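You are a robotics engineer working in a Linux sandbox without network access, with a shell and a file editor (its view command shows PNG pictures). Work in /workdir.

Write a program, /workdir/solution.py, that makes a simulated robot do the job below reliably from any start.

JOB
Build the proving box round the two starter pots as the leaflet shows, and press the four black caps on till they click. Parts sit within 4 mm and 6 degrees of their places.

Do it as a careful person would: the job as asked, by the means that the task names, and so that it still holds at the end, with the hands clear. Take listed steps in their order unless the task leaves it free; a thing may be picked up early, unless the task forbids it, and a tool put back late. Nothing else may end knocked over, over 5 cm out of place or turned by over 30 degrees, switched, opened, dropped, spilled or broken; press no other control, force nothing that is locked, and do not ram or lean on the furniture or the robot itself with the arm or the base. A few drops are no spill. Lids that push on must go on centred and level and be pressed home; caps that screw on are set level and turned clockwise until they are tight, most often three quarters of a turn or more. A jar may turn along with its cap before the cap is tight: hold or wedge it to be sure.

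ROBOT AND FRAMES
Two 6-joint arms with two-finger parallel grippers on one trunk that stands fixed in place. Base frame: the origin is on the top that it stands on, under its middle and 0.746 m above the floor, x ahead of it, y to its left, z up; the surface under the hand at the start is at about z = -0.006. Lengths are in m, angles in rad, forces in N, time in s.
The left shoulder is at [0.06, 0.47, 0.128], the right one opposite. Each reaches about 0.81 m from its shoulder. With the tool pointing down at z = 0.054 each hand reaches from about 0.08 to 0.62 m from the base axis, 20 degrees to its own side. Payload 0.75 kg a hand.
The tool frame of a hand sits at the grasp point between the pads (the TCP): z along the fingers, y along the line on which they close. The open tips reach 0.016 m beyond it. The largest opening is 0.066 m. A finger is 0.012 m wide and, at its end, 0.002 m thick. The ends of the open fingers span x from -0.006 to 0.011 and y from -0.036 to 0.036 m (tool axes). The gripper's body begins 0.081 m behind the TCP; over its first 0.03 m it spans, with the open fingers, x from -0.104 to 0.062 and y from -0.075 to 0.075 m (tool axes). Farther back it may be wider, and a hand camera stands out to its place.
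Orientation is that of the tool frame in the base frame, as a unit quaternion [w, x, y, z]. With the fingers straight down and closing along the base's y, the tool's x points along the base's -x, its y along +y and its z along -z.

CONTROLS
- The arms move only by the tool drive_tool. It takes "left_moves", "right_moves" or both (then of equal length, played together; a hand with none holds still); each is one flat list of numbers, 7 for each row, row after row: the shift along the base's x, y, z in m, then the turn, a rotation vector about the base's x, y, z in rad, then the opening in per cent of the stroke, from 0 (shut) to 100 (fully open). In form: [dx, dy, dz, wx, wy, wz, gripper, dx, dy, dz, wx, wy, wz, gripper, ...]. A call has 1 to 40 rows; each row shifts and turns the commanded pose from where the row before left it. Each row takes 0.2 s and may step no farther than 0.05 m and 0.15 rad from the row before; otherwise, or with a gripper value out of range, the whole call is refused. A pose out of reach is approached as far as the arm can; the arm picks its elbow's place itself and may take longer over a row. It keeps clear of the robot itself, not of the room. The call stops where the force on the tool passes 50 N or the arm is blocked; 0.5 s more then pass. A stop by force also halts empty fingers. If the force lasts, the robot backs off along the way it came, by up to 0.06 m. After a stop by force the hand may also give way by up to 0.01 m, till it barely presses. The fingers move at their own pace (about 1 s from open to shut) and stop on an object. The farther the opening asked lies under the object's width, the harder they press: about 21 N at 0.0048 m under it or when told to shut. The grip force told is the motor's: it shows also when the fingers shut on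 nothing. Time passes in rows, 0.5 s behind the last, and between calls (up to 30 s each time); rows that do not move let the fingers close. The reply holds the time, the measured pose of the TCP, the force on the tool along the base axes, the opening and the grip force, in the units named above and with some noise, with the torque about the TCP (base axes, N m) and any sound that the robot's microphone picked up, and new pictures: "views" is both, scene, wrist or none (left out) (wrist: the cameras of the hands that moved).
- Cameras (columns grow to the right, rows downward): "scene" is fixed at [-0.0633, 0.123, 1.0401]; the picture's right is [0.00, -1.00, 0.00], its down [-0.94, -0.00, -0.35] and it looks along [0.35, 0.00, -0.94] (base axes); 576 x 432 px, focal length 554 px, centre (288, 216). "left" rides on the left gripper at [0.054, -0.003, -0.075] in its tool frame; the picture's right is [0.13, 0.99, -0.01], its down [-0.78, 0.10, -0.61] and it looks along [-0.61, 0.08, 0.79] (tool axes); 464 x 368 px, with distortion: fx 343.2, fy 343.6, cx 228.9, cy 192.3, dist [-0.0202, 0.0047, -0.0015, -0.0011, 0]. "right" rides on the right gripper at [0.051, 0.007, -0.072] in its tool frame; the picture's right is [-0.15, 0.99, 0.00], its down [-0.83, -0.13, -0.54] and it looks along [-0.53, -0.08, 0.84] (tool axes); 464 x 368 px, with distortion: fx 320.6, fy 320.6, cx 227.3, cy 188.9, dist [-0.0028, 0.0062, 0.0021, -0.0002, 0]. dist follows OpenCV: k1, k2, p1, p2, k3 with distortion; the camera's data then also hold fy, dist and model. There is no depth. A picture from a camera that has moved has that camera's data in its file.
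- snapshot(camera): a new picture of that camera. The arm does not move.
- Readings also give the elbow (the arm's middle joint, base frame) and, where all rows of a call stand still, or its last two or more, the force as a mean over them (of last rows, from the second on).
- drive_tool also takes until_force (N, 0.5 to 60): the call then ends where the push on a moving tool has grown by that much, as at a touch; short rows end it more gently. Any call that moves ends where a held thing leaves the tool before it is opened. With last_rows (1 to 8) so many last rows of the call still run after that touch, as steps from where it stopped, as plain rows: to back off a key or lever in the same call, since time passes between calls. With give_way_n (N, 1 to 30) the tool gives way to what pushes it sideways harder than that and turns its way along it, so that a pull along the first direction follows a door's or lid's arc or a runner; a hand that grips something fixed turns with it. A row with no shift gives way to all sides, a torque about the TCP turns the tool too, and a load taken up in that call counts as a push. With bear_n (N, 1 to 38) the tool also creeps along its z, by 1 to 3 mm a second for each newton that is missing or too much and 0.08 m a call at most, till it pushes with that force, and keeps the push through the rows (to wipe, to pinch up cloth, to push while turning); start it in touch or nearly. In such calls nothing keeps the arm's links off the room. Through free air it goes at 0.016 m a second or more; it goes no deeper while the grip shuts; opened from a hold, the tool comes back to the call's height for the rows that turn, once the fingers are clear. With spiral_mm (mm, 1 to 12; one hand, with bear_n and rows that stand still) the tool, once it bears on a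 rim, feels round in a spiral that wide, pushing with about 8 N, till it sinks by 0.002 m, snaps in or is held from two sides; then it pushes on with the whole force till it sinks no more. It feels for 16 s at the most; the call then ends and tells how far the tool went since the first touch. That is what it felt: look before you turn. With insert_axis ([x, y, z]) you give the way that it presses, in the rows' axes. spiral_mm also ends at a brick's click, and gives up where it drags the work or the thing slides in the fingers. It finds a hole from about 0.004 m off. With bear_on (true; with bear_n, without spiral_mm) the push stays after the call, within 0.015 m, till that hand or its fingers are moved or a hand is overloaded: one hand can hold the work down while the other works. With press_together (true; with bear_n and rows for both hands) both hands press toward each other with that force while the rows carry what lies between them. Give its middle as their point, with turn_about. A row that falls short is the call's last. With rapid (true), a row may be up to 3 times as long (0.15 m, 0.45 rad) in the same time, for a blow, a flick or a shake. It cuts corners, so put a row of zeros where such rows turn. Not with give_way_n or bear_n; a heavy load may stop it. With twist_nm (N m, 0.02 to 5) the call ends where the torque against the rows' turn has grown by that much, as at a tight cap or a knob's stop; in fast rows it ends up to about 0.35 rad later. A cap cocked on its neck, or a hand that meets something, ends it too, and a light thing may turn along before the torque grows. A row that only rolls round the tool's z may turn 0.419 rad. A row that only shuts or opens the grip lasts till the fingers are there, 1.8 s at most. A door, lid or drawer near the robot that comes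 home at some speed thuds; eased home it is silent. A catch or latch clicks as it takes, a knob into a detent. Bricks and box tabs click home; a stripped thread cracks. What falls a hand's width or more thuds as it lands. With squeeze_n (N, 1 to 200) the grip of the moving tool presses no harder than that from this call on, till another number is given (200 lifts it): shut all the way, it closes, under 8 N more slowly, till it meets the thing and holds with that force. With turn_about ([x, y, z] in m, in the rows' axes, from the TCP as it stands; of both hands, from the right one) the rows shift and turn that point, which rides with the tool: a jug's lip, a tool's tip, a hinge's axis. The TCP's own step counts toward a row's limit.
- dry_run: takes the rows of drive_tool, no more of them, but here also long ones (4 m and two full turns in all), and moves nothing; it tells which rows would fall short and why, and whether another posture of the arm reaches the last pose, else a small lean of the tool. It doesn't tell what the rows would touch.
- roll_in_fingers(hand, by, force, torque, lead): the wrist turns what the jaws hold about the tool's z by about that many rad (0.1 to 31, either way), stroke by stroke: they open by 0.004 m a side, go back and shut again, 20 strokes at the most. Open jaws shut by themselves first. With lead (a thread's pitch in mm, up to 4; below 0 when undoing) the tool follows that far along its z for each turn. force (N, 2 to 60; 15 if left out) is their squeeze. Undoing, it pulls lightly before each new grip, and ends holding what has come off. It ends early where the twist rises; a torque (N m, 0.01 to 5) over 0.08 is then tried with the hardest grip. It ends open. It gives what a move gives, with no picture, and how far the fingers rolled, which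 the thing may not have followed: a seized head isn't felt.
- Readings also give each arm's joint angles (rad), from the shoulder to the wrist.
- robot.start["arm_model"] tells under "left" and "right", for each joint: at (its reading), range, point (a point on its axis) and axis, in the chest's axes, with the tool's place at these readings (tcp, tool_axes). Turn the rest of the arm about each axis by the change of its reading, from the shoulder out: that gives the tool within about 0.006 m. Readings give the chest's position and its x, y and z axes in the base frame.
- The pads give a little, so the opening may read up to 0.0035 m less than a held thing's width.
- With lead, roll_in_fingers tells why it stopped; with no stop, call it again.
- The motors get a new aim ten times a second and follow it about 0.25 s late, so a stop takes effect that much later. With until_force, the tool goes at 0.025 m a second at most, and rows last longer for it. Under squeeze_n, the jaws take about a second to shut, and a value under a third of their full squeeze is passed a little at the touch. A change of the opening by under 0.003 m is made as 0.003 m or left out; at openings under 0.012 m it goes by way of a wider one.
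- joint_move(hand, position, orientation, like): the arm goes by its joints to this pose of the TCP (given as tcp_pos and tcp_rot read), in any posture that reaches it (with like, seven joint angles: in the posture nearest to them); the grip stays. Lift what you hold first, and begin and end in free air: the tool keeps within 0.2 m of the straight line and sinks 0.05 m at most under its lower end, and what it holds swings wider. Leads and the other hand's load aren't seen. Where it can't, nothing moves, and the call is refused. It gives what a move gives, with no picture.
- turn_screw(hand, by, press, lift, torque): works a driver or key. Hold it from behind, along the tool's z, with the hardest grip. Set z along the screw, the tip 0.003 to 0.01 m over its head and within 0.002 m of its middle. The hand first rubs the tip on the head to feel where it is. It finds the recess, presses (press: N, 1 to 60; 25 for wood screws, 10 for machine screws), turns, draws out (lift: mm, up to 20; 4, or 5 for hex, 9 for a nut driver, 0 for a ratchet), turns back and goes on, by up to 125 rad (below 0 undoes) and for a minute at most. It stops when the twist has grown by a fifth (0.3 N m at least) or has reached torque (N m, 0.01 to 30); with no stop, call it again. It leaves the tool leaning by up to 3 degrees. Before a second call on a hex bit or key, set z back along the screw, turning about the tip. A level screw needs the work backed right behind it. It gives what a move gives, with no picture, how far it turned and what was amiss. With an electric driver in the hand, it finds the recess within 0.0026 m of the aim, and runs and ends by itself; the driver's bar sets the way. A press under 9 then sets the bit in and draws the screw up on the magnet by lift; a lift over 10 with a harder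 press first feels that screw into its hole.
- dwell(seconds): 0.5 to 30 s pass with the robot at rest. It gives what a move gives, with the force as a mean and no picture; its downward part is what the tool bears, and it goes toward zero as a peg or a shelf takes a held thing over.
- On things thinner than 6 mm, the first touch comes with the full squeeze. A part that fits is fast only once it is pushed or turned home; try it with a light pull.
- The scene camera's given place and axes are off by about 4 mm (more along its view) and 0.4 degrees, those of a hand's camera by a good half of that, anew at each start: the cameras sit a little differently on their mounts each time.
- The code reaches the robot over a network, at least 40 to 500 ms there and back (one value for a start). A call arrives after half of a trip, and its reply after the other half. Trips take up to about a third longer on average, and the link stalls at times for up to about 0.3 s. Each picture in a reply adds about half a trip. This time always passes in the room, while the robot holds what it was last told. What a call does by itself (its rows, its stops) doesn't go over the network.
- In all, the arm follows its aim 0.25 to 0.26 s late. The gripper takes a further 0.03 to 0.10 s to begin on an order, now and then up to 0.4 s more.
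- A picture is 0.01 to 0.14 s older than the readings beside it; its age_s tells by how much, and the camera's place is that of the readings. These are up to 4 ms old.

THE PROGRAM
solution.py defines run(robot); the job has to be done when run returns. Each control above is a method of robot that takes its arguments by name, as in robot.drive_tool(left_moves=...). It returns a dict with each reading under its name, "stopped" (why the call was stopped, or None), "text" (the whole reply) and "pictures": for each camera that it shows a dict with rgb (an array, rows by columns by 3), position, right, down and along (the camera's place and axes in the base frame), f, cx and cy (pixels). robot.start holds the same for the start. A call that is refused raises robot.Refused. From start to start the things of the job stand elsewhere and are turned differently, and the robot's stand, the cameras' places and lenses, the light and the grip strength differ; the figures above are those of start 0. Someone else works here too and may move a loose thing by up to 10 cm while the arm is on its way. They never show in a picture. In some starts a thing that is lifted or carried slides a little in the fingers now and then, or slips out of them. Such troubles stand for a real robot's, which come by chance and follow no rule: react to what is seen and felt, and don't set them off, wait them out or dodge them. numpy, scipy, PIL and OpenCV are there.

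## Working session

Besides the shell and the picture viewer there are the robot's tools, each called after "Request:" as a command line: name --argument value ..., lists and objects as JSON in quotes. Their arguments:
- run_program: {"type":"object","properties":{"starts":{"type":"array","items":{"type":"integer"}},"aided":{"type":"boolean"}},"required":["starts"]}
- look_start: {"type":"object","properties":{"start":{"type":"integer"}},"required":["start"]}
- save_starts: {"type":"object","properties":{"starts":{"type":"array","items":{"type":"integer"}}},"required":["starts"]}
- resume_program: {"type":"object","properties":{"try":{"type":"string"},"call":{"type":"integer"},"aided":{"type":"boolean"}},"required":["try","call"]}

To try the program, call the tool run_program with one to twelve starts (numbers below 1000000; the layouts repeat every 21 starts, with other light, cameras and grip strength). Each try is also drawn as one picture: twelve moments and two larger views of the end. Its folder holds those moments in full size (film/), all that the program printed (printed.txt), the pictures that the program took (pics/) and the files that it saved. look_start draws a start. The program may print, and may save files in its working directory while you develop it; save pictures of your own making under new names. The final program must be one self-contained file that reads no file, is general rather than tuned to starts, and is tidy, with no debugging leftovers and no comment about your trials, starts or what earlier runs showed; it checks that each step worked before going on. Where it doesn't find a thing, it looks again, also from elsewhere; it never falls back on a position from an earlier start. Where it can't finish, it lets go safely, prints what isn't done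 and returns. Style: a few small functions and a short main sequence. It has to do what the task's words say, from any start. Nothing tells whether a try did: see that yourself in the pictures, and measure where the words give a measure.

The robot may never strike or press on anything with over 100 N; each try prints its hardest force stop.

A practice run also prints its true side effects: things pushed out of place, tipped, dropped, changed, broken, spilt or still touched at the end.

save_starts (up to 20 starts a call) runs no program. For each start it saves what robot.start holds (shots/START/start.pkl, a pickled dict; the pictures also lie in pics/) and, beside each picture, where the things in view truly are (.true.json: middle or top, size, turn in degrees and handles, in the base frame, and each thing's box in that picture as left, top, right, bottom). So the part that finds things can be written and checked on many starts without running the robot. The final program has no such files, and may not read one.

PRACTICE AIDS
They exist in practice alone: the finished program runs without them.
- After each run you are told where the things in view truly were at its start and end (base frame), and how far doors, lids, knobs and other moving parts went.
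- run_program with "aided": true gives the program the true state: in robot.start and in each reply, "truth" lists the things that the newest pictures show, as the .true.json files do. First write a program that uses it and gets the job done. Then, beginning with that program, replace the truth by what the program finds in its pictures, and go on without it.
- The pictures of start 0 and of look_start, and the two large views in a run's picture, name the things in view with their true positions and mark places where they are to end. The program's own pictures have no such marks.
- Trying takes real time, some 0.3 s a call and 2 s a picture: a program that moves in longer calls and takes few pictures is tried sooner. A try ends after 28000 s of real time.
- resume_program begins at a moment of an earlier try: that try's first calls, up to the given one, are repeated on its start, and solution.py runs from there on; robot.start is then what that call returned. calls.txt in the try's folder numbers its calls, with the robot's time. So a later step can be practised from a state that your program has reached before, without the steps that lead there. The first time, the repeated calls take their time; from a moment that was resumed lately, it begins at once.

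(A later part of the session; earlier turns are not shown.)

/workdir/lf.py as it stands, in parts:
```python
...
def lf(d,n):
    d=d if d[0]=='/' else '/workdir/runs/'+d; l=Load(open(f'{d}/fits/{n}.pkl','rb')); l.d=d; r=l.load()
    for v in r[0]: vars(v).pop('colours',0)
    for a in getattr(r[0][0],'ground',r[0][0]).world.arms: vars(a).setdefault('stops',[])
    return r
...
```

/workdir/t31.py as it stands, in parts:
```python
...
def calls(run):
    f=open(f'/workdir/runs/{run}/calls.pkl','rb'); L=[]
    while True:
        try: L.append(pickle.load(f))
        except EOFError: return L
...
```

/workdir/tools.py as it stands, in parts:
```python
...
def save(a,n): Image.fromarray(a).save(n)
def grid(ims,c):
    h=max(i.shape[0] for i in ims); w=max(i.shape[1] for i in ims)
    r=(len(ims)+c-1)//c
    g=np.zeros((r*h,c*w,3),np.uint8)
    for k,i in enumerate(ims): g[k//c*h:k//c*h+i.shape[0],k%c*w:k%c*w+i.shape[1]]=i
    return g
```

```bash
cd /workdir && cat src/k_find.py; cat sm.sh sl.sh lf.py t31.py ed.py build.py
```

```text
# ---------------------------------------------------------------- finding things in pictures

BENCH = np.moveaxis(np.mgrid[-0.04:0.72:0.004, -0.76:0.76:0.004, :1], 0, -1)[:, :, 0]
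SIGHTS = unit(np.array([cell for cell in itertools.product(range(-2, 3), repeat=3) if 2 in np.abs(cell)]))
EDGES, AHEAD, FACES = slice(0, 28), slice(28, 56), slice(56, 70)
SLANTS, BARE_SPREAD = 8, np.float32([0.25, 0.03, 0.05])

# Which of its own axes may point up where a part is laid out, and where it has fallen.
LAID = {THERMOMETER: (EX, -EZ, EZ)}
FALLEN = {POST: (EX, -EX, EY, -EY), CAP: (EX,), RYE: (EX, -EX, EY, -EY), WHEAT: (EX, -EX, EY, -EY)}
FAINT = (POST, PANEL, PANE, TUBE, LEAFLET)


@functools.cache
def sketches(shape):
    """For each line of sight: some points on the shape's edges, and some on its faces with their colours."""
    drawn = []
    for eye in shape.middle + SIGHTS * (0.35 + shape.radius):
        index = shape.contour(eye)
        toward = shape.points[index] - eye
        index = index[shape.cast(eye, unit(toward))[0] > norm(toward, axis=1) - 2 * MM]
        index = index[np.linspace(0, len(index) - 1, 28).astype(int)] if len(index) else np.zeros(28, int)
        rays = unit(RANDOM.uniform(shape.low, shape.high, (200, 3)) - eye)
        reach, plane = shape.cast(eye, rays)
        hits = np.resize(np.flatnonzero(reach < np.inf), 14)
        material = shape.materials[shape.owner[plane[hits]]]
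        if shape is PANE:
            material[::2] = MATERIAL["glass before table"]
        points = np.vstack([shape.points[index], (shape.points + shape.strides)[index], eye + (np.minimum(reach, 1) * rays.T).T[hits]])
        drawn.append((points - shape.middle, shaded(material, shape.planes[plane[hits], :3]), COLOUR_SPREADS[material]))
    return [np.array(item, np.float32) for item in zip(*drawn)]


class Study:
    """What a search needs to know of each pixel of a view."""

    def __init__(self, view, ground):
        self.view, self.colours, self.distances = view, view.colours.reshape(-1, 3), edge_distances(view)
        self.bare = (likeness(self.colours[:, None], ground, BARE_SPREAD).max(1) > 0.2) & (self.distances.min(0) > 16)
        self.hide([], 0)

    def hide(self, bodies, margin):
        """From now on, all that lies behind the robot, or behind or just before these bodies, counts as unseen."""
        view, (width, height) = self.view, self.view.size.tolist()
        rays = view.rays(np.mgrid[1.5:height:4, 1.5:width:4][::-1].reshape(2, -1).T)
        reach = cast([body.frozen() for body in bodies], view.pose[:3, 3], rays).reach
        depths = np.minimum(reach, 9) * (rays @ view.pose[:3, 2]) - margin
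        depths = cv2.resize(depths.reshape(-1, (width + 2) // 4), (width, height), interpolation=cv2.INTER_NEAREST)
        self.horizon = np.float16(np.where(view.covered(view.robot, 7), -9, depths)).ravel()

    def pixels(self, x, y, z):
        """For points in the camera's frame: their pixels' numbers, whether they are seen, their columns and rows."""
        (fx, fy), (cx, cy), (width, height) = (item.tolist() for item in (self.view.focal, self.view.centre, self.view.size))
        columns, rows = x / np.maximum(z, 0.001) * fx + cx, y / np.maximum(z, 0.001) * fy + cy
        inside = (columns > 3) & (columns < width - 4) & (rows > 3) & (rows < height - 4)
        numbers = ((rows + 0.5).astype(np.int32) * width + (columns + 0.5).astype(np.int32)) * inside
        return numbers, inside & (z < self.horizon.take(numbers)), columns, rows

    def look_up(self, points):
        return self.pixels(*np.moveaxis(apply(inverse(self.view.pose), points), -1, 0))[:2]


def edge_distances(view):
    """For each slant and pixel: how many quarter pixels it is to an edge of that slant."""
    colours = view.colours / np.hypot((0.015, 0.009, 0.012), 2 * view.grain).astype(np.float32)
    colours[..., 1] = 1.7 * cv2.GaussianBlur(colours[..., 1], (0, 0), 1.2)
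    across, down = (cv2.Sobel(colours, -1, *order, scale=12.5) for order in ((1, 0), (0, 1)))
    strongest = (across ** 2 + down ** 2).argmax(2)[..., None]
    across, down = (np.take_along_axis(slopes, strongest, 2)[..., 0] for slopes in (across, down))
    edges = cv2.Canny(across.astype(np.int16), down.astype(np.int16), 80, 150, L2gradient=True) > 0
    slants = np.arctan2(across, -down)
    distances = [cv2.distanceTransform(np.uint8(~edges | (abs(np.sin(slants - k * np.pi / SLANTS)) > 0.4)), cv2.DIST_L2, 3)
                 for k in range(SLANTS)]
    return (4 * np.minimum(distances, 63)).astype(np.uint8).reshape(SLANTS, -1)


def ground_colours(views):
    """The colours that the table and the mats have in these views."""
    colours, found = np.vstack([view.colours[::9, ::9].reshape(-1, 3) for view in views]), []
    for material in (MATERIAL["table"], MATERIAL["mat"]):
        colour = COLOURS[material]
        for spread in np.geomspace(1.5 * COLOUR_SPREADS[material], BARE_SPREAD, 8):
            colour = np.average(colours, 0, likeness(colours, colour, 0.6 * spread) + 1e-12)
        found.append(colour)
    return np.float32(found)


def studied(views):
    grounds = {arm: ground_colours([view for view in views if view.arm is arm]) for arm in {view.arm for view in views}}
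    return [Study(view, grounds[view.arm]) for view in views]


def likeness(colours, expected, spreads):
    return np.exp(((colours - expected) / spreads) ** 2 @ np.full(3, -0.15, np.float32))


def rough_scores(studies, part, middles, axes, blur):
    """For many poses of a part: how well the views show its edges and colours there."""
    sums, (points, colours, spreads) = np.zeros((4, len(middles))), sketches(part.shape)
    for study in studies:
        view, pose = study.view, study.view.pose
        local = np.float32((middles - pose[:3, 3]) @ pose[:3, :3])
        near = np.flatnonzero((local[:, 2] > 0.05) & view.shows(view.project(middles), -300 * part.shape.radius))
        turned = np.float32(part.scale * pose[:3, :3].T @ axes[near])
        sight = ((local[near, None] @ turned)[:, 0] @ SIGHTS.T).argmin(1)
        numbers, shown, x, y = study.pixels(*(turned @ points[sight].swapaxes(1, 2) + local[near, :, None]).swapaxes(0, 1))
        slants = np.rint(np.arctan2(y[:, AHEAD] - y[:, EDGES], x[:, AHEAD] - x[:, EDGES]) * (SLANTS / np.pi))
        distances = study.distances[slants.astype(np.int32) % SLANTS, numbers[:, EDGES]]
        closeness = np.maximum(1 - distances / (4 + float(4 * blur * view.focal[0]) / local[near, 2:]), 0)
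        alike = likeness(study.colours.take(numbers[:, FACES], 0), colours[sight], spreads[sight])
        terms = (closeness * shown[:, EDGES], shown[:, EDGES], alike * shown[:, FACES], shown[:, FACES])
        sums[:, near] += np.array([term.mean(1) for term in terms]) * (0.4 / norm(local[near], axis=1)) ** 2
    return sums[0] / (sums[1] + 0.3) * np.sqrt(sums[2] / (sums[3] + 0.3))


def busy_spots(studies):
    """The spots of the table near which something unknown seems to stand."""
    votes = np.zeros(BENCH.shape[:2])
    for study in studies:
        numbers, shown = study.look_up(BENCH)
        votes += shown * np.where(study.bare[numbers], -2, 1)
    return BENCH[cv2.dilate(np.uint8(votes > 0), np.ones((9, 9), np.uint8)) > 0]


def promising_spots(studies, part, spots, pitch):
    """Those of these places for its middle that show the part's colours, best first. Over the box they lie higher."""
    for body in part.world.bodies:
        local = apply(inverse(body.pose), spots)
        if body.shape is LEAFLET:
            spots = spots[(abs(local[:, 0]) > body.shape.high[0] + 0.02) | (local[:, 1] < 0)]
        elif body.shape in (BASE, LID):
            over = (abs(local) < body.shape.high * body.scale)[:, :2].all(1)
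            top = body.pose[2, 3] + body.shape.pieces[0].corners[:, 2].max() * body.scale
            spots = np.vstack([spots, spots[over] + (top - part.world.table.pose[2, 3] - 3 * MM) * EZ])
    materials, votes = np.unique(part.shape.materials), np.zeros(len(spots))
    if part.shape is PANE:
        materials = [*materials, MATERIAL["glass before table"]]
    for study in studies:
        numbers, shown = study.look_up(spots)
        alike = likeness(study.colours[numbers[shown], None], COLOURS[materials] - 0.2 * EX, COLOUR_SPREADS[materials] + 0.1 * EX)
        votes[shown] += alike.max(1) - 0.35 - 0.2 * study.bare[numbers[shown]]
    spots = spots[np.argsort(-votes)[:(votes > 0).sum()]]
    return spots[np.sort(np.unique(np.floor(spots / pitch) @ (1, 1e3, 1e6), return_index=True)[1])]


def resting_poses(studies, part, ups, pitch):
    """A grid of the poses in which the part may rest, as its middles and axes."""
    middles, axes, busy = [], [], busy_spots(studies) + part.world.table.pose[:3, 3] + MAT_TOP / 2 * MM * EZ
    for up in ups:
        lying = Rotation.align_vectors([EZ], [up])[0].as_matrix()
        corners = (part.shape.corners - part.shape.middle) @ lying.T * part.scale
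        sweep = 2 * np.pi / (len(part.alike) if up[2] else 1)
        count = math.ceil(sweep * norm(corners[:, :2], axis=1).max() / (1.5 * pitch))
        spots = promising_spots(studies, part, busy - corners[:, 2].min() * EZ, pitch)[:30000 // count]
        for angle in np.arange(count) * sweep / count:
            middles.append(spots)
            axes.append(np.broadcast_to(rot(EZ * angle) @ lying, (len(spots), 3, 3)))
    return np.vstack(middles), np.vstack(axes)


def distinct(middles, scores, spacing, count):
    """The numbers of the best scores whose places lie apart."""
    chosen, left = [], np.argsort(-scores)
    while len(left) and len(chosen) < count:
        chosen.append(left[0])
        left = left[norm(middles[left] - middles[left[0]], axis=1) > spacing]
    return chosen


def likely_poses(studies, part, ups):
    """The poses at which the views look most like the part, best first."""
    radius = part.shape.radius
    pitch = min(3 * MM + radius / 9, 25 * MM)
    middles, axes = resting_poses(studies, part, ups, pitch)
    if not len(middles):
        return []
    scores = np.concatenate([rough_scores(studies, part, middles[k:k + 3000], axes[k:k + 3000], 1.5 * pitch)
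                             for k in range(0, len(middles), 3000)])
    sway = np.array([0.3, 0.3, 6 if part.shape is POST else 2]) / max(radius, 0.03)
    for blur, count in zip(np.geomspace(1.3 * pitch, 2 * MM, 7), (70, 35, 20, 15, 12, 12, 12)):
        best = np.repeat(distinct(middles, scores, 1.2 * pitch, count), 30)
        shifts, turns = 0.015 * blur * RANDOM.standard_normal((2, len(best), 3)) * (np.arange(len(best)) % 30)[:, None]
        middles, axes = middles[best] + shifts * (1, 1, 0.6), Rotation.from_rotvec(turns * sway).as_matrix() @ axes[best]
        scores = rough_scores(studies, part, middles, axes, blur)
        best = scores.reshape(-1, 30).argmax(1) + np.arange(0, len(best), 30)
        middles, axes, scores = middles[best], axes[best], scores[best]
    return [(scores[k], frame(middles[k], axes[k]) @ frame(-part.shape.middle * part.scale))
            for k in distinct(middles, scores, 2.2 * pitch, 12)]


def colour_match(views, part):
    """How well the pixels on the part have the colours of its materials rather than of what is behind it."""
    matches = [np.zeros(3)]
    for view in views:
        points = RANDOM.permutation(part.cloud())[:300]
        pixels = view.project(points + 2.5 * MM * unit(part.middle - points))
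        pixels, solids = np.rint(pixels[view.shows(pixels)]).astype(int), view.scenery(part)
        hits = [cast(solids[first:], view.pose[:3, 3], view.rays(pixels)) for first in (0, 1)]
        alike, behind = (likeness(view.colours[pixels[:, 1], pixels[:, 0]], shaded(hit.material, hit.normal),
                                  COLOUR_SPREADS[hit.material]) * (hit.solid >= 0) for hit in hits)
        matches.append(np.maximum(alike - 0.5 * behind, 0)[hits[0].solid == 0])
    return np.concatenate(matches).mean()


def clearest(views, part, count=5, least=2):
    """The views that show most of the part."""
    amounts = np.array([visible_edges(view, part).weight.sum() for view in views])
    return [views[k] for k in np.argsort(-amounts)[:count] if amounts[k] > least]


def levelled(pose, shape):
    """The pose turned about the part's middle till one of its axes is upright."""
    up = pose[:3, abs(pose[2, :3]).argmax()]
    middle = frame(apply(pose, shape.middle))
    return middle @ turn(np.cross(up, EZ) * np.sign(up[2])) @ inverse(middle) @ pose


def face_grooves(views, post):
    """Turns a post's frame by quarter turns till its grooves are where the views show them; tells if it did."""
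    rows = [(7.6, POST_TOP)] * 2 + [(10, height) for height in (108, 90, 70, 50)]
    spots = np.array([(x, y, z) for x, z in rows for y in (-6, 0, 6)]) * MM * post.scale
    spots = np.vstack([apply(post.pose @ turn(EZ * side * np.pi / 2), spots) for side in range(4)])
    grooved = np.zeros(4)
    for view in views:
        pixels, toward = view.project(spots), spots - view.pose[:3, 3]
        gaps = cast(view.scenery(post), view.pose[:3, 3], unit(toward)).reach - norm(toward, axis=1)
        seen = (view.shows(pixels) & (abs(gaps) < MM)).reshape(4, -1, 3).all(2)
        left, middle, right = np.log(view.sample(pixels) + 10).reshape(4, -1, 3, 3).transpose(2, 0, 1, 3)
        darkness = (np.minimum(left, right) - middle)[..., 0]
        width = norm(np.diff(pixels.reshape(4, -1, 3, 2), axis=2)[:, :, 0], axis=2)
        grooved += (seen * np.clip(width - 1.5, 0, 5) * np.clip(darkness - 0.05, -0.06, 0.12)).sum(1)
    quarters = (grooved + np.roll(grooved, -1) + (0.1, 0, 0, 0)).argmax()
    post.relabel(turn(EZ * quarters * np.pi / 2))
    return quarters > 0


def try_pose(views, part, pose, tilt):
    """Fits the part from about this pose, and tells how well it matches the views then."""
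    part.put(pose, part.world.table)
    girth = norm((part.cloud() - part.middle)[:, :2], axis=1).max()
    part.loosen(2 + part.shape.radius / 0.06, (tilt, tilt, 2 + 0.2 / girth), frame(part.middle))
    return fit(views, [part], 0).support * (0.9 if part.shape is PANE else math.sqrt(colour_match(views, part)))


def best_way(views, part, pose):
    """The best of the ways in which the part can stand at about this pose."""
    world, middle = part.world, frame(apply(pose, part.shape.middle * part.scale))
    part.put(pose, world.table)
    views, memory, trials = clearest(views, part), world.remember(), [SimpleNamespace(score=0)]
    if views and part.shape is POST:
        try_pose(views, part, pose, 2)
        face_grooves(views, part)
        pose = part.pose
        world.recall(memory)
    ways = [(levelled(pose, part.shape), 1), (pose, 4)]
    if part.shape in (LID, THERMOMETER):
        ways.append((middle @ turn(EZ * np.pi) @ inverse(middle) @ ways[0][0], 1))
    for guess, tilt in ways if views else ():
        score = try_pose(views, part, guess, tilt) - 0.005 * tilt
        trials.append(SimpleNamespace(score=score, views=views, pose=part.pose, tilt=tilt))
        world.recall(memory)
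    return max(trials, key=lambda trial: trial.score)


def overlaps(part, pose):
    """Whether another thing is known to be where the upper half of the part would be."""
    points = apply(pose, part.shape.cloud * part.scale)
    known = cKDTree(np.vstack([body.cloud() for body in part.world.bodies]), balanced_tree=False)
    gaps = known.query(points[points[:, 2] >= np.median(points[:, 2])], distance_upper_bound=7 * MM)[0]
    return np.isfinite(gaps).mean() > 0.3


def find(studies, shape, count, fallen=False):
    """Looks for so many more things of this shape, and adds those that it finds to the world."""
    views, world = [study.view for study in studies], studies[0].view.world
    probe, found = Part(world, shape), []
    for study in studies:
        study.hide([body for body in world.bodies if body.shape is not PANE], -0.05 if fallen else 0.04)
    guesses = likely_poses(studies, probe, LAID.get(shape, (EZ,)) + (FALLEN.get(shape, ()) if fallen else ()))
    guesses = [pose for score, pose in guesses if score > 0.1 and not overlaps(probe, pose)]
    for way in sorted((best_way(views, probe, pose) for pose in guesses[:count + 3]), key=lambda way: -way.score):
        if len(found) < count and way.score > (0.38 if shape in FAINT else 0.45) and not overlaps(probe, way.pose):
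            found.append(Part(world, shape))
            try_pose(way.views, found[-1], way.pose, way.tilt)
            if shape in (RYE, WHEAT) and heading(found[-1].pose) > 0:
                found[-1].relabel(turn(EZ * np.pi))
            world.bodies.append(found[-1])
    return found
#!/bin/bash
# summary of a run: anything unusual
for d in runs/$1_start*; do echo "== $d $(tail -1 $d/dev.txt | cut -c1-100)"; ./sl.sh $(basename $d) | grep -E "TROUBLE|MISSED|OFF|NOTFOUND|Trace|Error|PLAN table|PUSH [^c]" | cut -c1-${3:-130} | head -${2:-12}; done
#!/bin/bash
# usage: sl.sh run [from-call] [to-call] : compact log
awk -v a=${2:-0} -v b=${3:-99999} '{n=substr($1,2)+0; if(n>=a&&n<=b)print}' runs/$1/dev.txt | sed -E 's/^\[([0-9]+) [0-9]+s cpu[0-9]+\] */\1 /; s/-?0\.0([] ])/0\1/g; s/([[ -])0\./\1./g; s/,//g'
from dbg import *
import core
class Load(pickle.Unpickler):
    def persistent_load(s,p):
        if p[0]=='shape': return SHAPES[p[1]]
        if p[0]=='grips': return HANDLING[SHAPES[p[1]]][3]
        if p[0]=='class': return getattr(core,p[1])
        if p[0]=='img': return cv2.imread(f'{s.d}/fits/i{p[1]}.png')
        if p[0]=='room': return np.load(f'{s.d}/fits/room.npy') if os.path.exists(f'{s.d}/fits/room.npy') else np.ones(CELLS.shape[:3])
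        if p[0]=='cov':
            c=np.zeros((p[1],p[1])); c[np.ix_(p[2],p[2])]=np.frombuffer(p[3]).reshape(len(p[2]),-1); return c
def lf(d,n):
    d=d if d[0]=='/' else '/workdir/runs/'+d; l=Load(open(f'{d}/fits/{n}.pkl','rb')); l.d=d; r=l.load()
    for v in r[0]: vars(v).pop('colours',0)
    for a in getattr(r[0][0],'ground',r[0][0]).world.arms: vars(a).setdefault('stops',[])
    return r
def show(d,ns,k=2,h=170,raw=False,dofit=True,cols=4,out='/tmp/o.png',at=None,gain=1.2,others=False):
    ims=[]
    for n in ns:
        dd,n=n if isinstance(n,tuple) else (d,n)
        V,B,a,kw=lf(dd,n)
        if dofit: core.track(V,B,*a,**kw)
        for v in V:
            c=B.middle if at is None else apply(B.pose,np.array(at)*MM)
            im=overlay(v,[] if raw else [B]+[b for b in B.world.bodies if others and b.seat and b.shape in(POST,LID)],k,(c,h) if h else None,gain); cv2.putText(im,str(n),(3,14),0,.5,(255,255,0)); ims.append(im)
    save(grid(ims,cols),out)
def scene(d,ns,k=1.5,cols=3,shapes=None):
    ims=[]
    for n in ns:
        dd,n=n if isinstance(n,tuple) else (d,n)
        V,B,a,kw=lf(dd,n); core.track(V,B,*a,**kw)
        for v in V:
            im=overlay(v,[B]+[b for b in B.world.bodies if b is not B and b.shape in(shapes or (POST,LID,BASE))],2,None,1.2); im=cv2.resize(im,None,fx=k/2,fy=k/2,interpolation=cv2.INTER_AREA); cv2.putText(im,str(n),(3,14),0,.5,(255,255,0)); ims.append(im)
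    save(grid(ims,cols),'/tmp/o.png')
from lf import *
import sys
def calls(run):
    f=open(f'/workdir/runs/{run}/calls.pkl','rb'); L=[]
    while True:
        try: L.append(pickle.load(f))
        except EOFError: return L
if __name__=='__main__':
  np.set_printoptions(precision=3)
  for run,ns in (('015_start4',(69,70,71,72,73,74)),('015_start9',(67,68,69,70))):
    L=calls(run)
    for n in ns:
        nme,kw,r=L[n]; print(n,r['left_joint angles'],r['left_tcp_pos'],r['left_tcp_rot'],[l for l in r['text'].split('\n') if 'reach' in l])
  print(L[0][2]['arm_model']['left']['range'])
def sub(f,a,b,n=1):
    p='/workdir/src/'+f+'.py'; s=open(p).read(); assert s.count(a)>=1,(f,a); assert n==0 or s.count(a)==n,(f,a,s.count(a)); open(p,'w').write(s.replace(a,b))
def fn(f,name,new,indent=''):
    "replace a def/class block"
    import re
    p='/workdir/src/'+f+'.py'; L=open(p).read().split('\n')
    i=[k for k,l in enumerate(L) if re.match(indent+r'(def|class) '+name+r'\b',l)]; assert len(i)==1,(name,i); i=i[0]; j=i+1
    while j<len(L) and (not L[j].strip() or L[j].startswith(indent+' ')): j+=1
    while not L[j-1].strip(): j-=1
    while L[i-1].startswith(indent+'@'): i-=1
    if not new:
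        while i and not L[i-1].strip(): i-=1
    open(p,'w').write('\n'.join(L[:i]+(new.strip('\n').split('\n') if new else [])+L[j:]))
import glob,sys,re
src=''.join(open(f).read() for f in sorted(glob.glob('/workdir/src/[a-y]_*.py')))
dev=open('/workdir/src/z_dev.py').read()
import os; open('/tmp/core%d'%os.getpid(),'w').write(src+dev); os.replace('/tmp/core%d'%os.getpid(),'/workdir/core.py')
if len(sys.argv)>1:
    extra={'final':'','dev':dev}.get(sys.argv[1]); extra=dev+open('/workdir/src/z_%s.py'%sys.argv[1]).read() if extra is None else extra
    open('/workdir/solution.py','w').write(src+extra)
    import runpy; assert 'run' in runpy.run_path('/workdir/solution.py'); print('built', sys.argv[1])
```

```bash
cd /workdir && ls runs/017_start19 runs/017_start19/film; awk -F'[][ ]' '$2>=770' runs/017_start19/dev.txt | cut -c1-220 | head -70
```

```text
runs/017_start19:
calls.pkl
calls.txt
dev.txt
film
film.png
fits
pics
printed.txt
solution.py

runs/017_start19/film:
00_0s.png
01_50s.png
02_127s.png
03_226s.png
04_409s.png
05_812s.png
06_1008s.png
07_1389s.png
08_1714s.png
09_2107s.png
10_2888s.png
11_3116s.png
[770 1987s cpu130] TEXT heard: snap
[771 1988s cpu130]   bear lean1 [-0.3 1.2 0.9] 0:0.7 4:0.3 5:0.2 8:0.4 11:0.8 0:0.4
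[774 1994s cpu130]   fit#211 BASE* lr ok 67/303/2+ 67/303/2 [-0.1 0.1 -0.0] [-0.0 -0.0 0.0]
[774 1994s cpu130]   fit#212 CAP* lr ok 87/37/2+ [-0.2 0.2 0.4] [-0.8 -0.6 -0.0]
[774 1994s cpu130] FINAL cap 1 ok [-0.1 -0.2 0.7][0.7 -0.7 -0.0] doubt 0.55
[774 1994s cpu131] PLAN thermometer right 2.89 lean 60 [456.9 -368.7 22.5]
[778 2016s cpu132]   fit#213 THERMOMETER r ok 73/36/2+ [-0.4 -0.1 0.0] [0.4 0.6 -0.1]
[778 2016s cpu132]   colour 0.71
[779 2018s cpu132]   settle [0.3 1.5 -0.6] -> [0.3 1.5 -0.6] 0
[784 2026s cpu132]   settle [3.1 3.1 8.2] -> [3.0 3.1 7.6] 4
[785 2027s cpu132]   picked gap 28.5 of 30.5
[787 2031s cpu132]   fit#214 THERMOMETER r ok 61/39/3+ 66/42/2 65/42/1 [2.5 0.6 0.9] [0.4 0.1 0.4]
[788 2035s cpu133] TEXT stopped in row 7 (right hand): the held thing left the tool; the commanded pose is now the measured one
[788 2035s cpu133] TROUBLE it slipped out of the fingers @ lose<heed<send<follow<travel<bring_over
[800 2092s cpu135] NOTFOUND THERMOMETER  [23, 21, 20, 16]
[800 2092s cpu136] NOTFOUND THERMOMETER {'fallen': True} [29, 26, 24, 15]
[800 2092s cpu136] TROUBLE it is not to be seen @ fill<persist<build<run<run<<module>
[865 2328s cpu142] NOTFOUND THERMOMETER  [43, 36, 32, 32]
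[865 2328s cpu145] NOTFOUND THERMOMETER {'fallen': True} [43, 36, 33, 7]
[865 2328s cpu145] TROUBLE it is not to be seen @ fill<persist<build<run<run<<module>
[932 2584s cpu151] NOTFOUND THERMOMETER  [30, 26, 25, 25]
[932 2584s cpu154] NOTFOUND THERMOMETER {'fallen': True} [26, 26, 26, 21]
[932 2584s cpu154] TROUBLE it is not to be seen @ fill<persist<build<run<run<<module>
[1000 2838s cpu159] NOTFOUND THERMOMETER  [35, 29, 29, 24]
[1000 2838s cpu163] NOTFOUND THERMOMETER {'fallen': True} [33, 32, 24, 23]
[1000 2838s cpu163] TROUBLE it is not to be seen @ fill<persist<build<run<run<<module>
[1065 3066s cpu168] NOTFOUND THERMOMETER  [29, 28, 26, 22]
[1065 3066s cpu171] FOUND THERMOMETER {'fallen': True} [46, 30, 30, 29] [251.1 -769.1 12.7]t90
[1065 3066s cpu173] PLAN thermometer right 2.10 lean 45 [295.6 -783.1 12.6]
[1067 3094s cpu175] TEXT stops so far: 1
[1067 3094s cpu175] TEXT stopped in row 40 (right hand): the arm was blocked (hand on something outside); the commanded pose is now the measured one
[1067 3094s cpu175] TROUBLE the right arm was stopped: stopped in row 40 (right hand): the arm was blocked (hand on something outside); the commanded pose is now the measured one @ heed<send<follow<travel<approach<pick
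[1067 3094s cpu177] PLAN thermometer right 2.11 lean 45 [295.6 -783.1 12.6]
[1068 3099s cpu178] TEXT stops so far: 2, the hardest at 62 N
[1068 3099s cpu178] TEXT stopped in row 7 (right hand): the force on the tool passed its limit at 62 N (the readings are from after the stop); the commanded pose is now the measured one
[1068 3099s cpu178] TROUBLE the right arm was stopped: stopped in row 7 (right hand): the force on the tool passed its limit at 62 N (the readings are from after the stop); the commanded pose is now the measured one @ he
[1068 3099s cpu180] PLAN thermometer right 2.11 lean 45 [295.6 -783.1 12.6]
[1069 3104s cpu181] TEXT stops so far: 3, the hardest at 70 N
[1069 3104s cpu181] TEXT stopped in row 6 (right hand): the force on the tool passed its limit at 70 N (the readings are from after the stop); the commanded pose is now the measured one
[1069 3104s cpu181] TROUBLE the right arm was stopped: stopped in row 6 (right hand): the force on the tool passed its limit at 70 N (the readings are from after the stop); the commanded pose is now the measured one @ he
[1069 3104s cpu181] TROUBLE the right arm was stopped: stopped in row 6 (right hand): the force on the tool passed its limit at 70 N (the readings are from after the stop); the commanded pose is now the measured one @ pe
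[1070 3113s cpu181] TEXT stops so far: 3, the hardest at 70 N
[1071 3116s cpu181] TEXT stops so far: 3, the hardest at 70 N
[1071 3116s cpu181] END ['thermometer']
```

View /workdir/runs/017_start19/film.png

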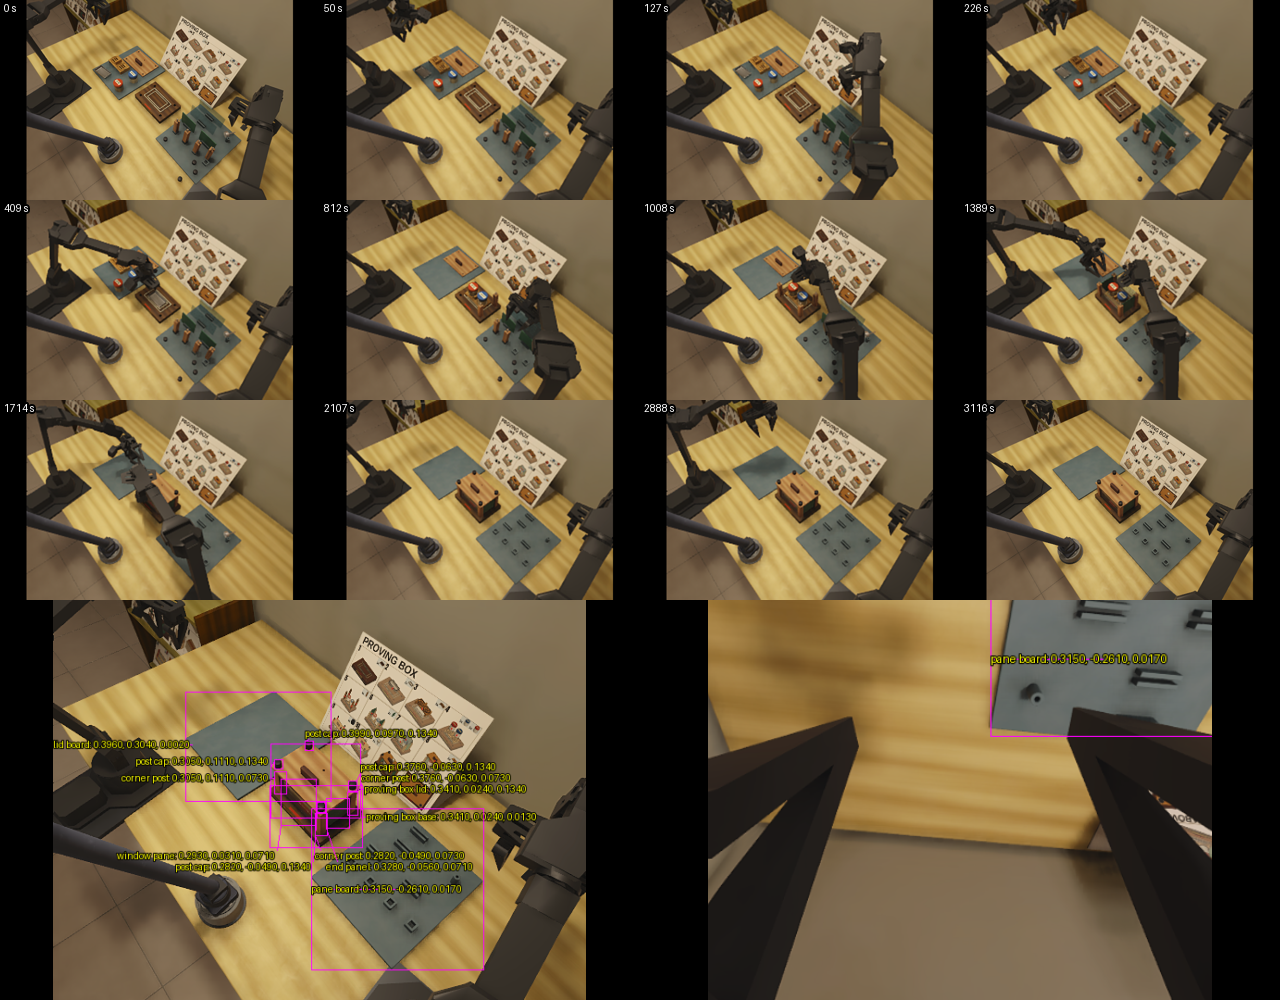

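```bash
cd /workdir; cat runs/017_start19/printed.txt | head -20; cat dbg.py tools.py; ls runs/017_start19/fits | grep -v '^i' | grep -v '^[0-9]'
```

```text
Not done: thermometer. The first of these failed because the right arm was stopped: stopped in row 6 (right hand): the force on the tool passed its limit at 70 N (the readings are from after the stop); the commanded pose is now the measured one.
import os; os.system('python3 /workdir/build.py')
from core import *
from tools import *
import time
np.set_printoptions(precision=2,suppress=True,linewidth=170)
def overlay(v,bodies,k=2,crop=None,gain=1,flip=True):
    im=up((255*np.clip(v.rgb*gain/255,0,1)**.8).astype(np.uint8),k); U=[]
    for b in bodies:
        e=visible_edges(v,b)
        for p,a,w in zip(e.pixels,e.along,e.weight):
            c=(p+.5)*k-.5; cv2.line(im,tuple(np.round((c-a*1)*16).astype(int)),tuple(np.round((c+a*1)*16).astype(int)),(0,255,255),1,cv2.LINE_AA,4)
    if crop is not None:
        c=(v.project(crop[0])*k).astype(int); h=crop[1]; c=np.clip(c,h,v.size*k-h).astype(int); im=im[c[1]-h:c[1]+h,c[0]-h:c[0]+h]
    return np.ascontiguousarray(im[::-1,::-1]) if v.arm and flip else im
SH={'proving box base':'BASE','water dish':'DISH','pot shelf':'SHELF','rye starter pot':'RYE','wheat starter pot':'WHEAT','corner post':'POST','window pane':'PANE','end panel':'PANEL','proving box lid':'LID','dial thermometer':'THERMOMETER','post cap':'CAP'}
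import pickle, json, numpy as np, cv2
from PIL import Image
def load(s): return pickle.load(open(f'shots/{s}/start.pkl','rb'))
def up(a,k=2): return cv2.resize(a,None,fx=k,fy=k,interpolation=cv2.INTER_CUBIC)
def save(a,n): Image.fromarray(a).save(n)
def grid(ims,c):
    h=max(i.shape[0] for i in ims); w=max(i.shape[1] for i in ims)
    r=(len(ims)+c-1)//c
    g=np.zeros((r*h,c*w,3),np.uint8)
    for k,i in enumerate(ims): g[k//c*h:k//c*h+i.shape[0],k%c*w:k%c*w+i.shape[1]]=i
    return g
end.pkl
fill1000.pkl
fill1067.pkl
fill1068.pkl
fill138.pkl
fill169.pkl
fill194.pkl
fill218.pkl
fill255.pkl
fill295.pkl
fill354.pkl
fill383.pkl
fill424.pkl
fill456.pkl
fill515.pkl
fill559.pkl
fill588.pkl
fill616.pkl
fill646.pkl
fill67.pkl
fill683.pkl
fill774.pkl
fill788.pkl
fill800.pkl
fill865.pkl
fill932.pkl
room.npy
views1000.pkl
views1065.pkl
views51.pkl
views67.pkl
views800.pkl
views865.pkl
views932.pkl
```

```bash
cd /workdir; cat > t39.py <<'E'
from t31 import *
np.set_printoptions(precision=3)
L=calls('017_start19')
for n in range(778,790):
    nme,kw,r=L[n]; print(n,r['time'],r['right_tcp_pos'],r['right_finger_gap'],r['right_grasp_force'],r['right_ft_force'],r.get('heard'))
V,S=lf('017_start19','views800')
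ims=[np.ascontiguousarray(v.rgb[::-1,::-1]).astype(np.uint8) for v in V]
V,S=lf('017_start19','views865')
ims+=[np.ascontiguousarray(v.rgb[::-1,::-1]).astype(np.uint8) for v in V[-6:]]
save(grid(ims,4),'/tmp/o.png')
E
python3 t39.py
```

```text
778 2016.3 [0.4073, -0.2975, 0.0566] 0.0659 0.0 [1.7, 1.4, 3.3] None
779 2018.4 [0.4093, -0.3112, 0.0455] 0.0459 0.1 [6.6, 6.6, -3.1] None
780 2020.8 [0.4152, -0.3334, 0.0363] 0.0448 0.0 [2.5, 5.4, 9.5] None
781 2022.1 [0.4152, -0.3334, 0.0363] 0.0448 0.1 [-3.6, -0.1, 14.3] None
782 2023.3 [0.4153, -0.3332, 0.0361] 0.0444 0.0 [-2.1, 0.0, 16.2] None
783 2024.7 [0.4154, -0.333, 0.0359] 0.044 0.0 [-0.9, 2.2, 19.4] None
784 2026.1 [0.4152, -0.3334, 0.0357] 0.044 0.0 [4.3, 7.8, 19.7] None
785 2027.4 [0.4136, -0.3338, 0.0311] 0.0285 28.9 [5.4, 5.0, 13.8] None
786 2030.2 [0.4067, -0.3364, 0.0639] 0.0285 29.0 [-1.9, -0.8, -5.1] None
787 2031.2 [0.4067, -0.3364, 0.0639] 0.0285 28.9 [-1.4, -0.9, -4.7] None
788 2034.8 [0.4078, -0.3426, 0.1333] 0.0 22.7 [-1.2, -1.6, 0.0] None
789 2038.6 [0.379, -0.1895, 0.1817] 0.0659 0.1 [4.5, 8.1, -1.1] None
```

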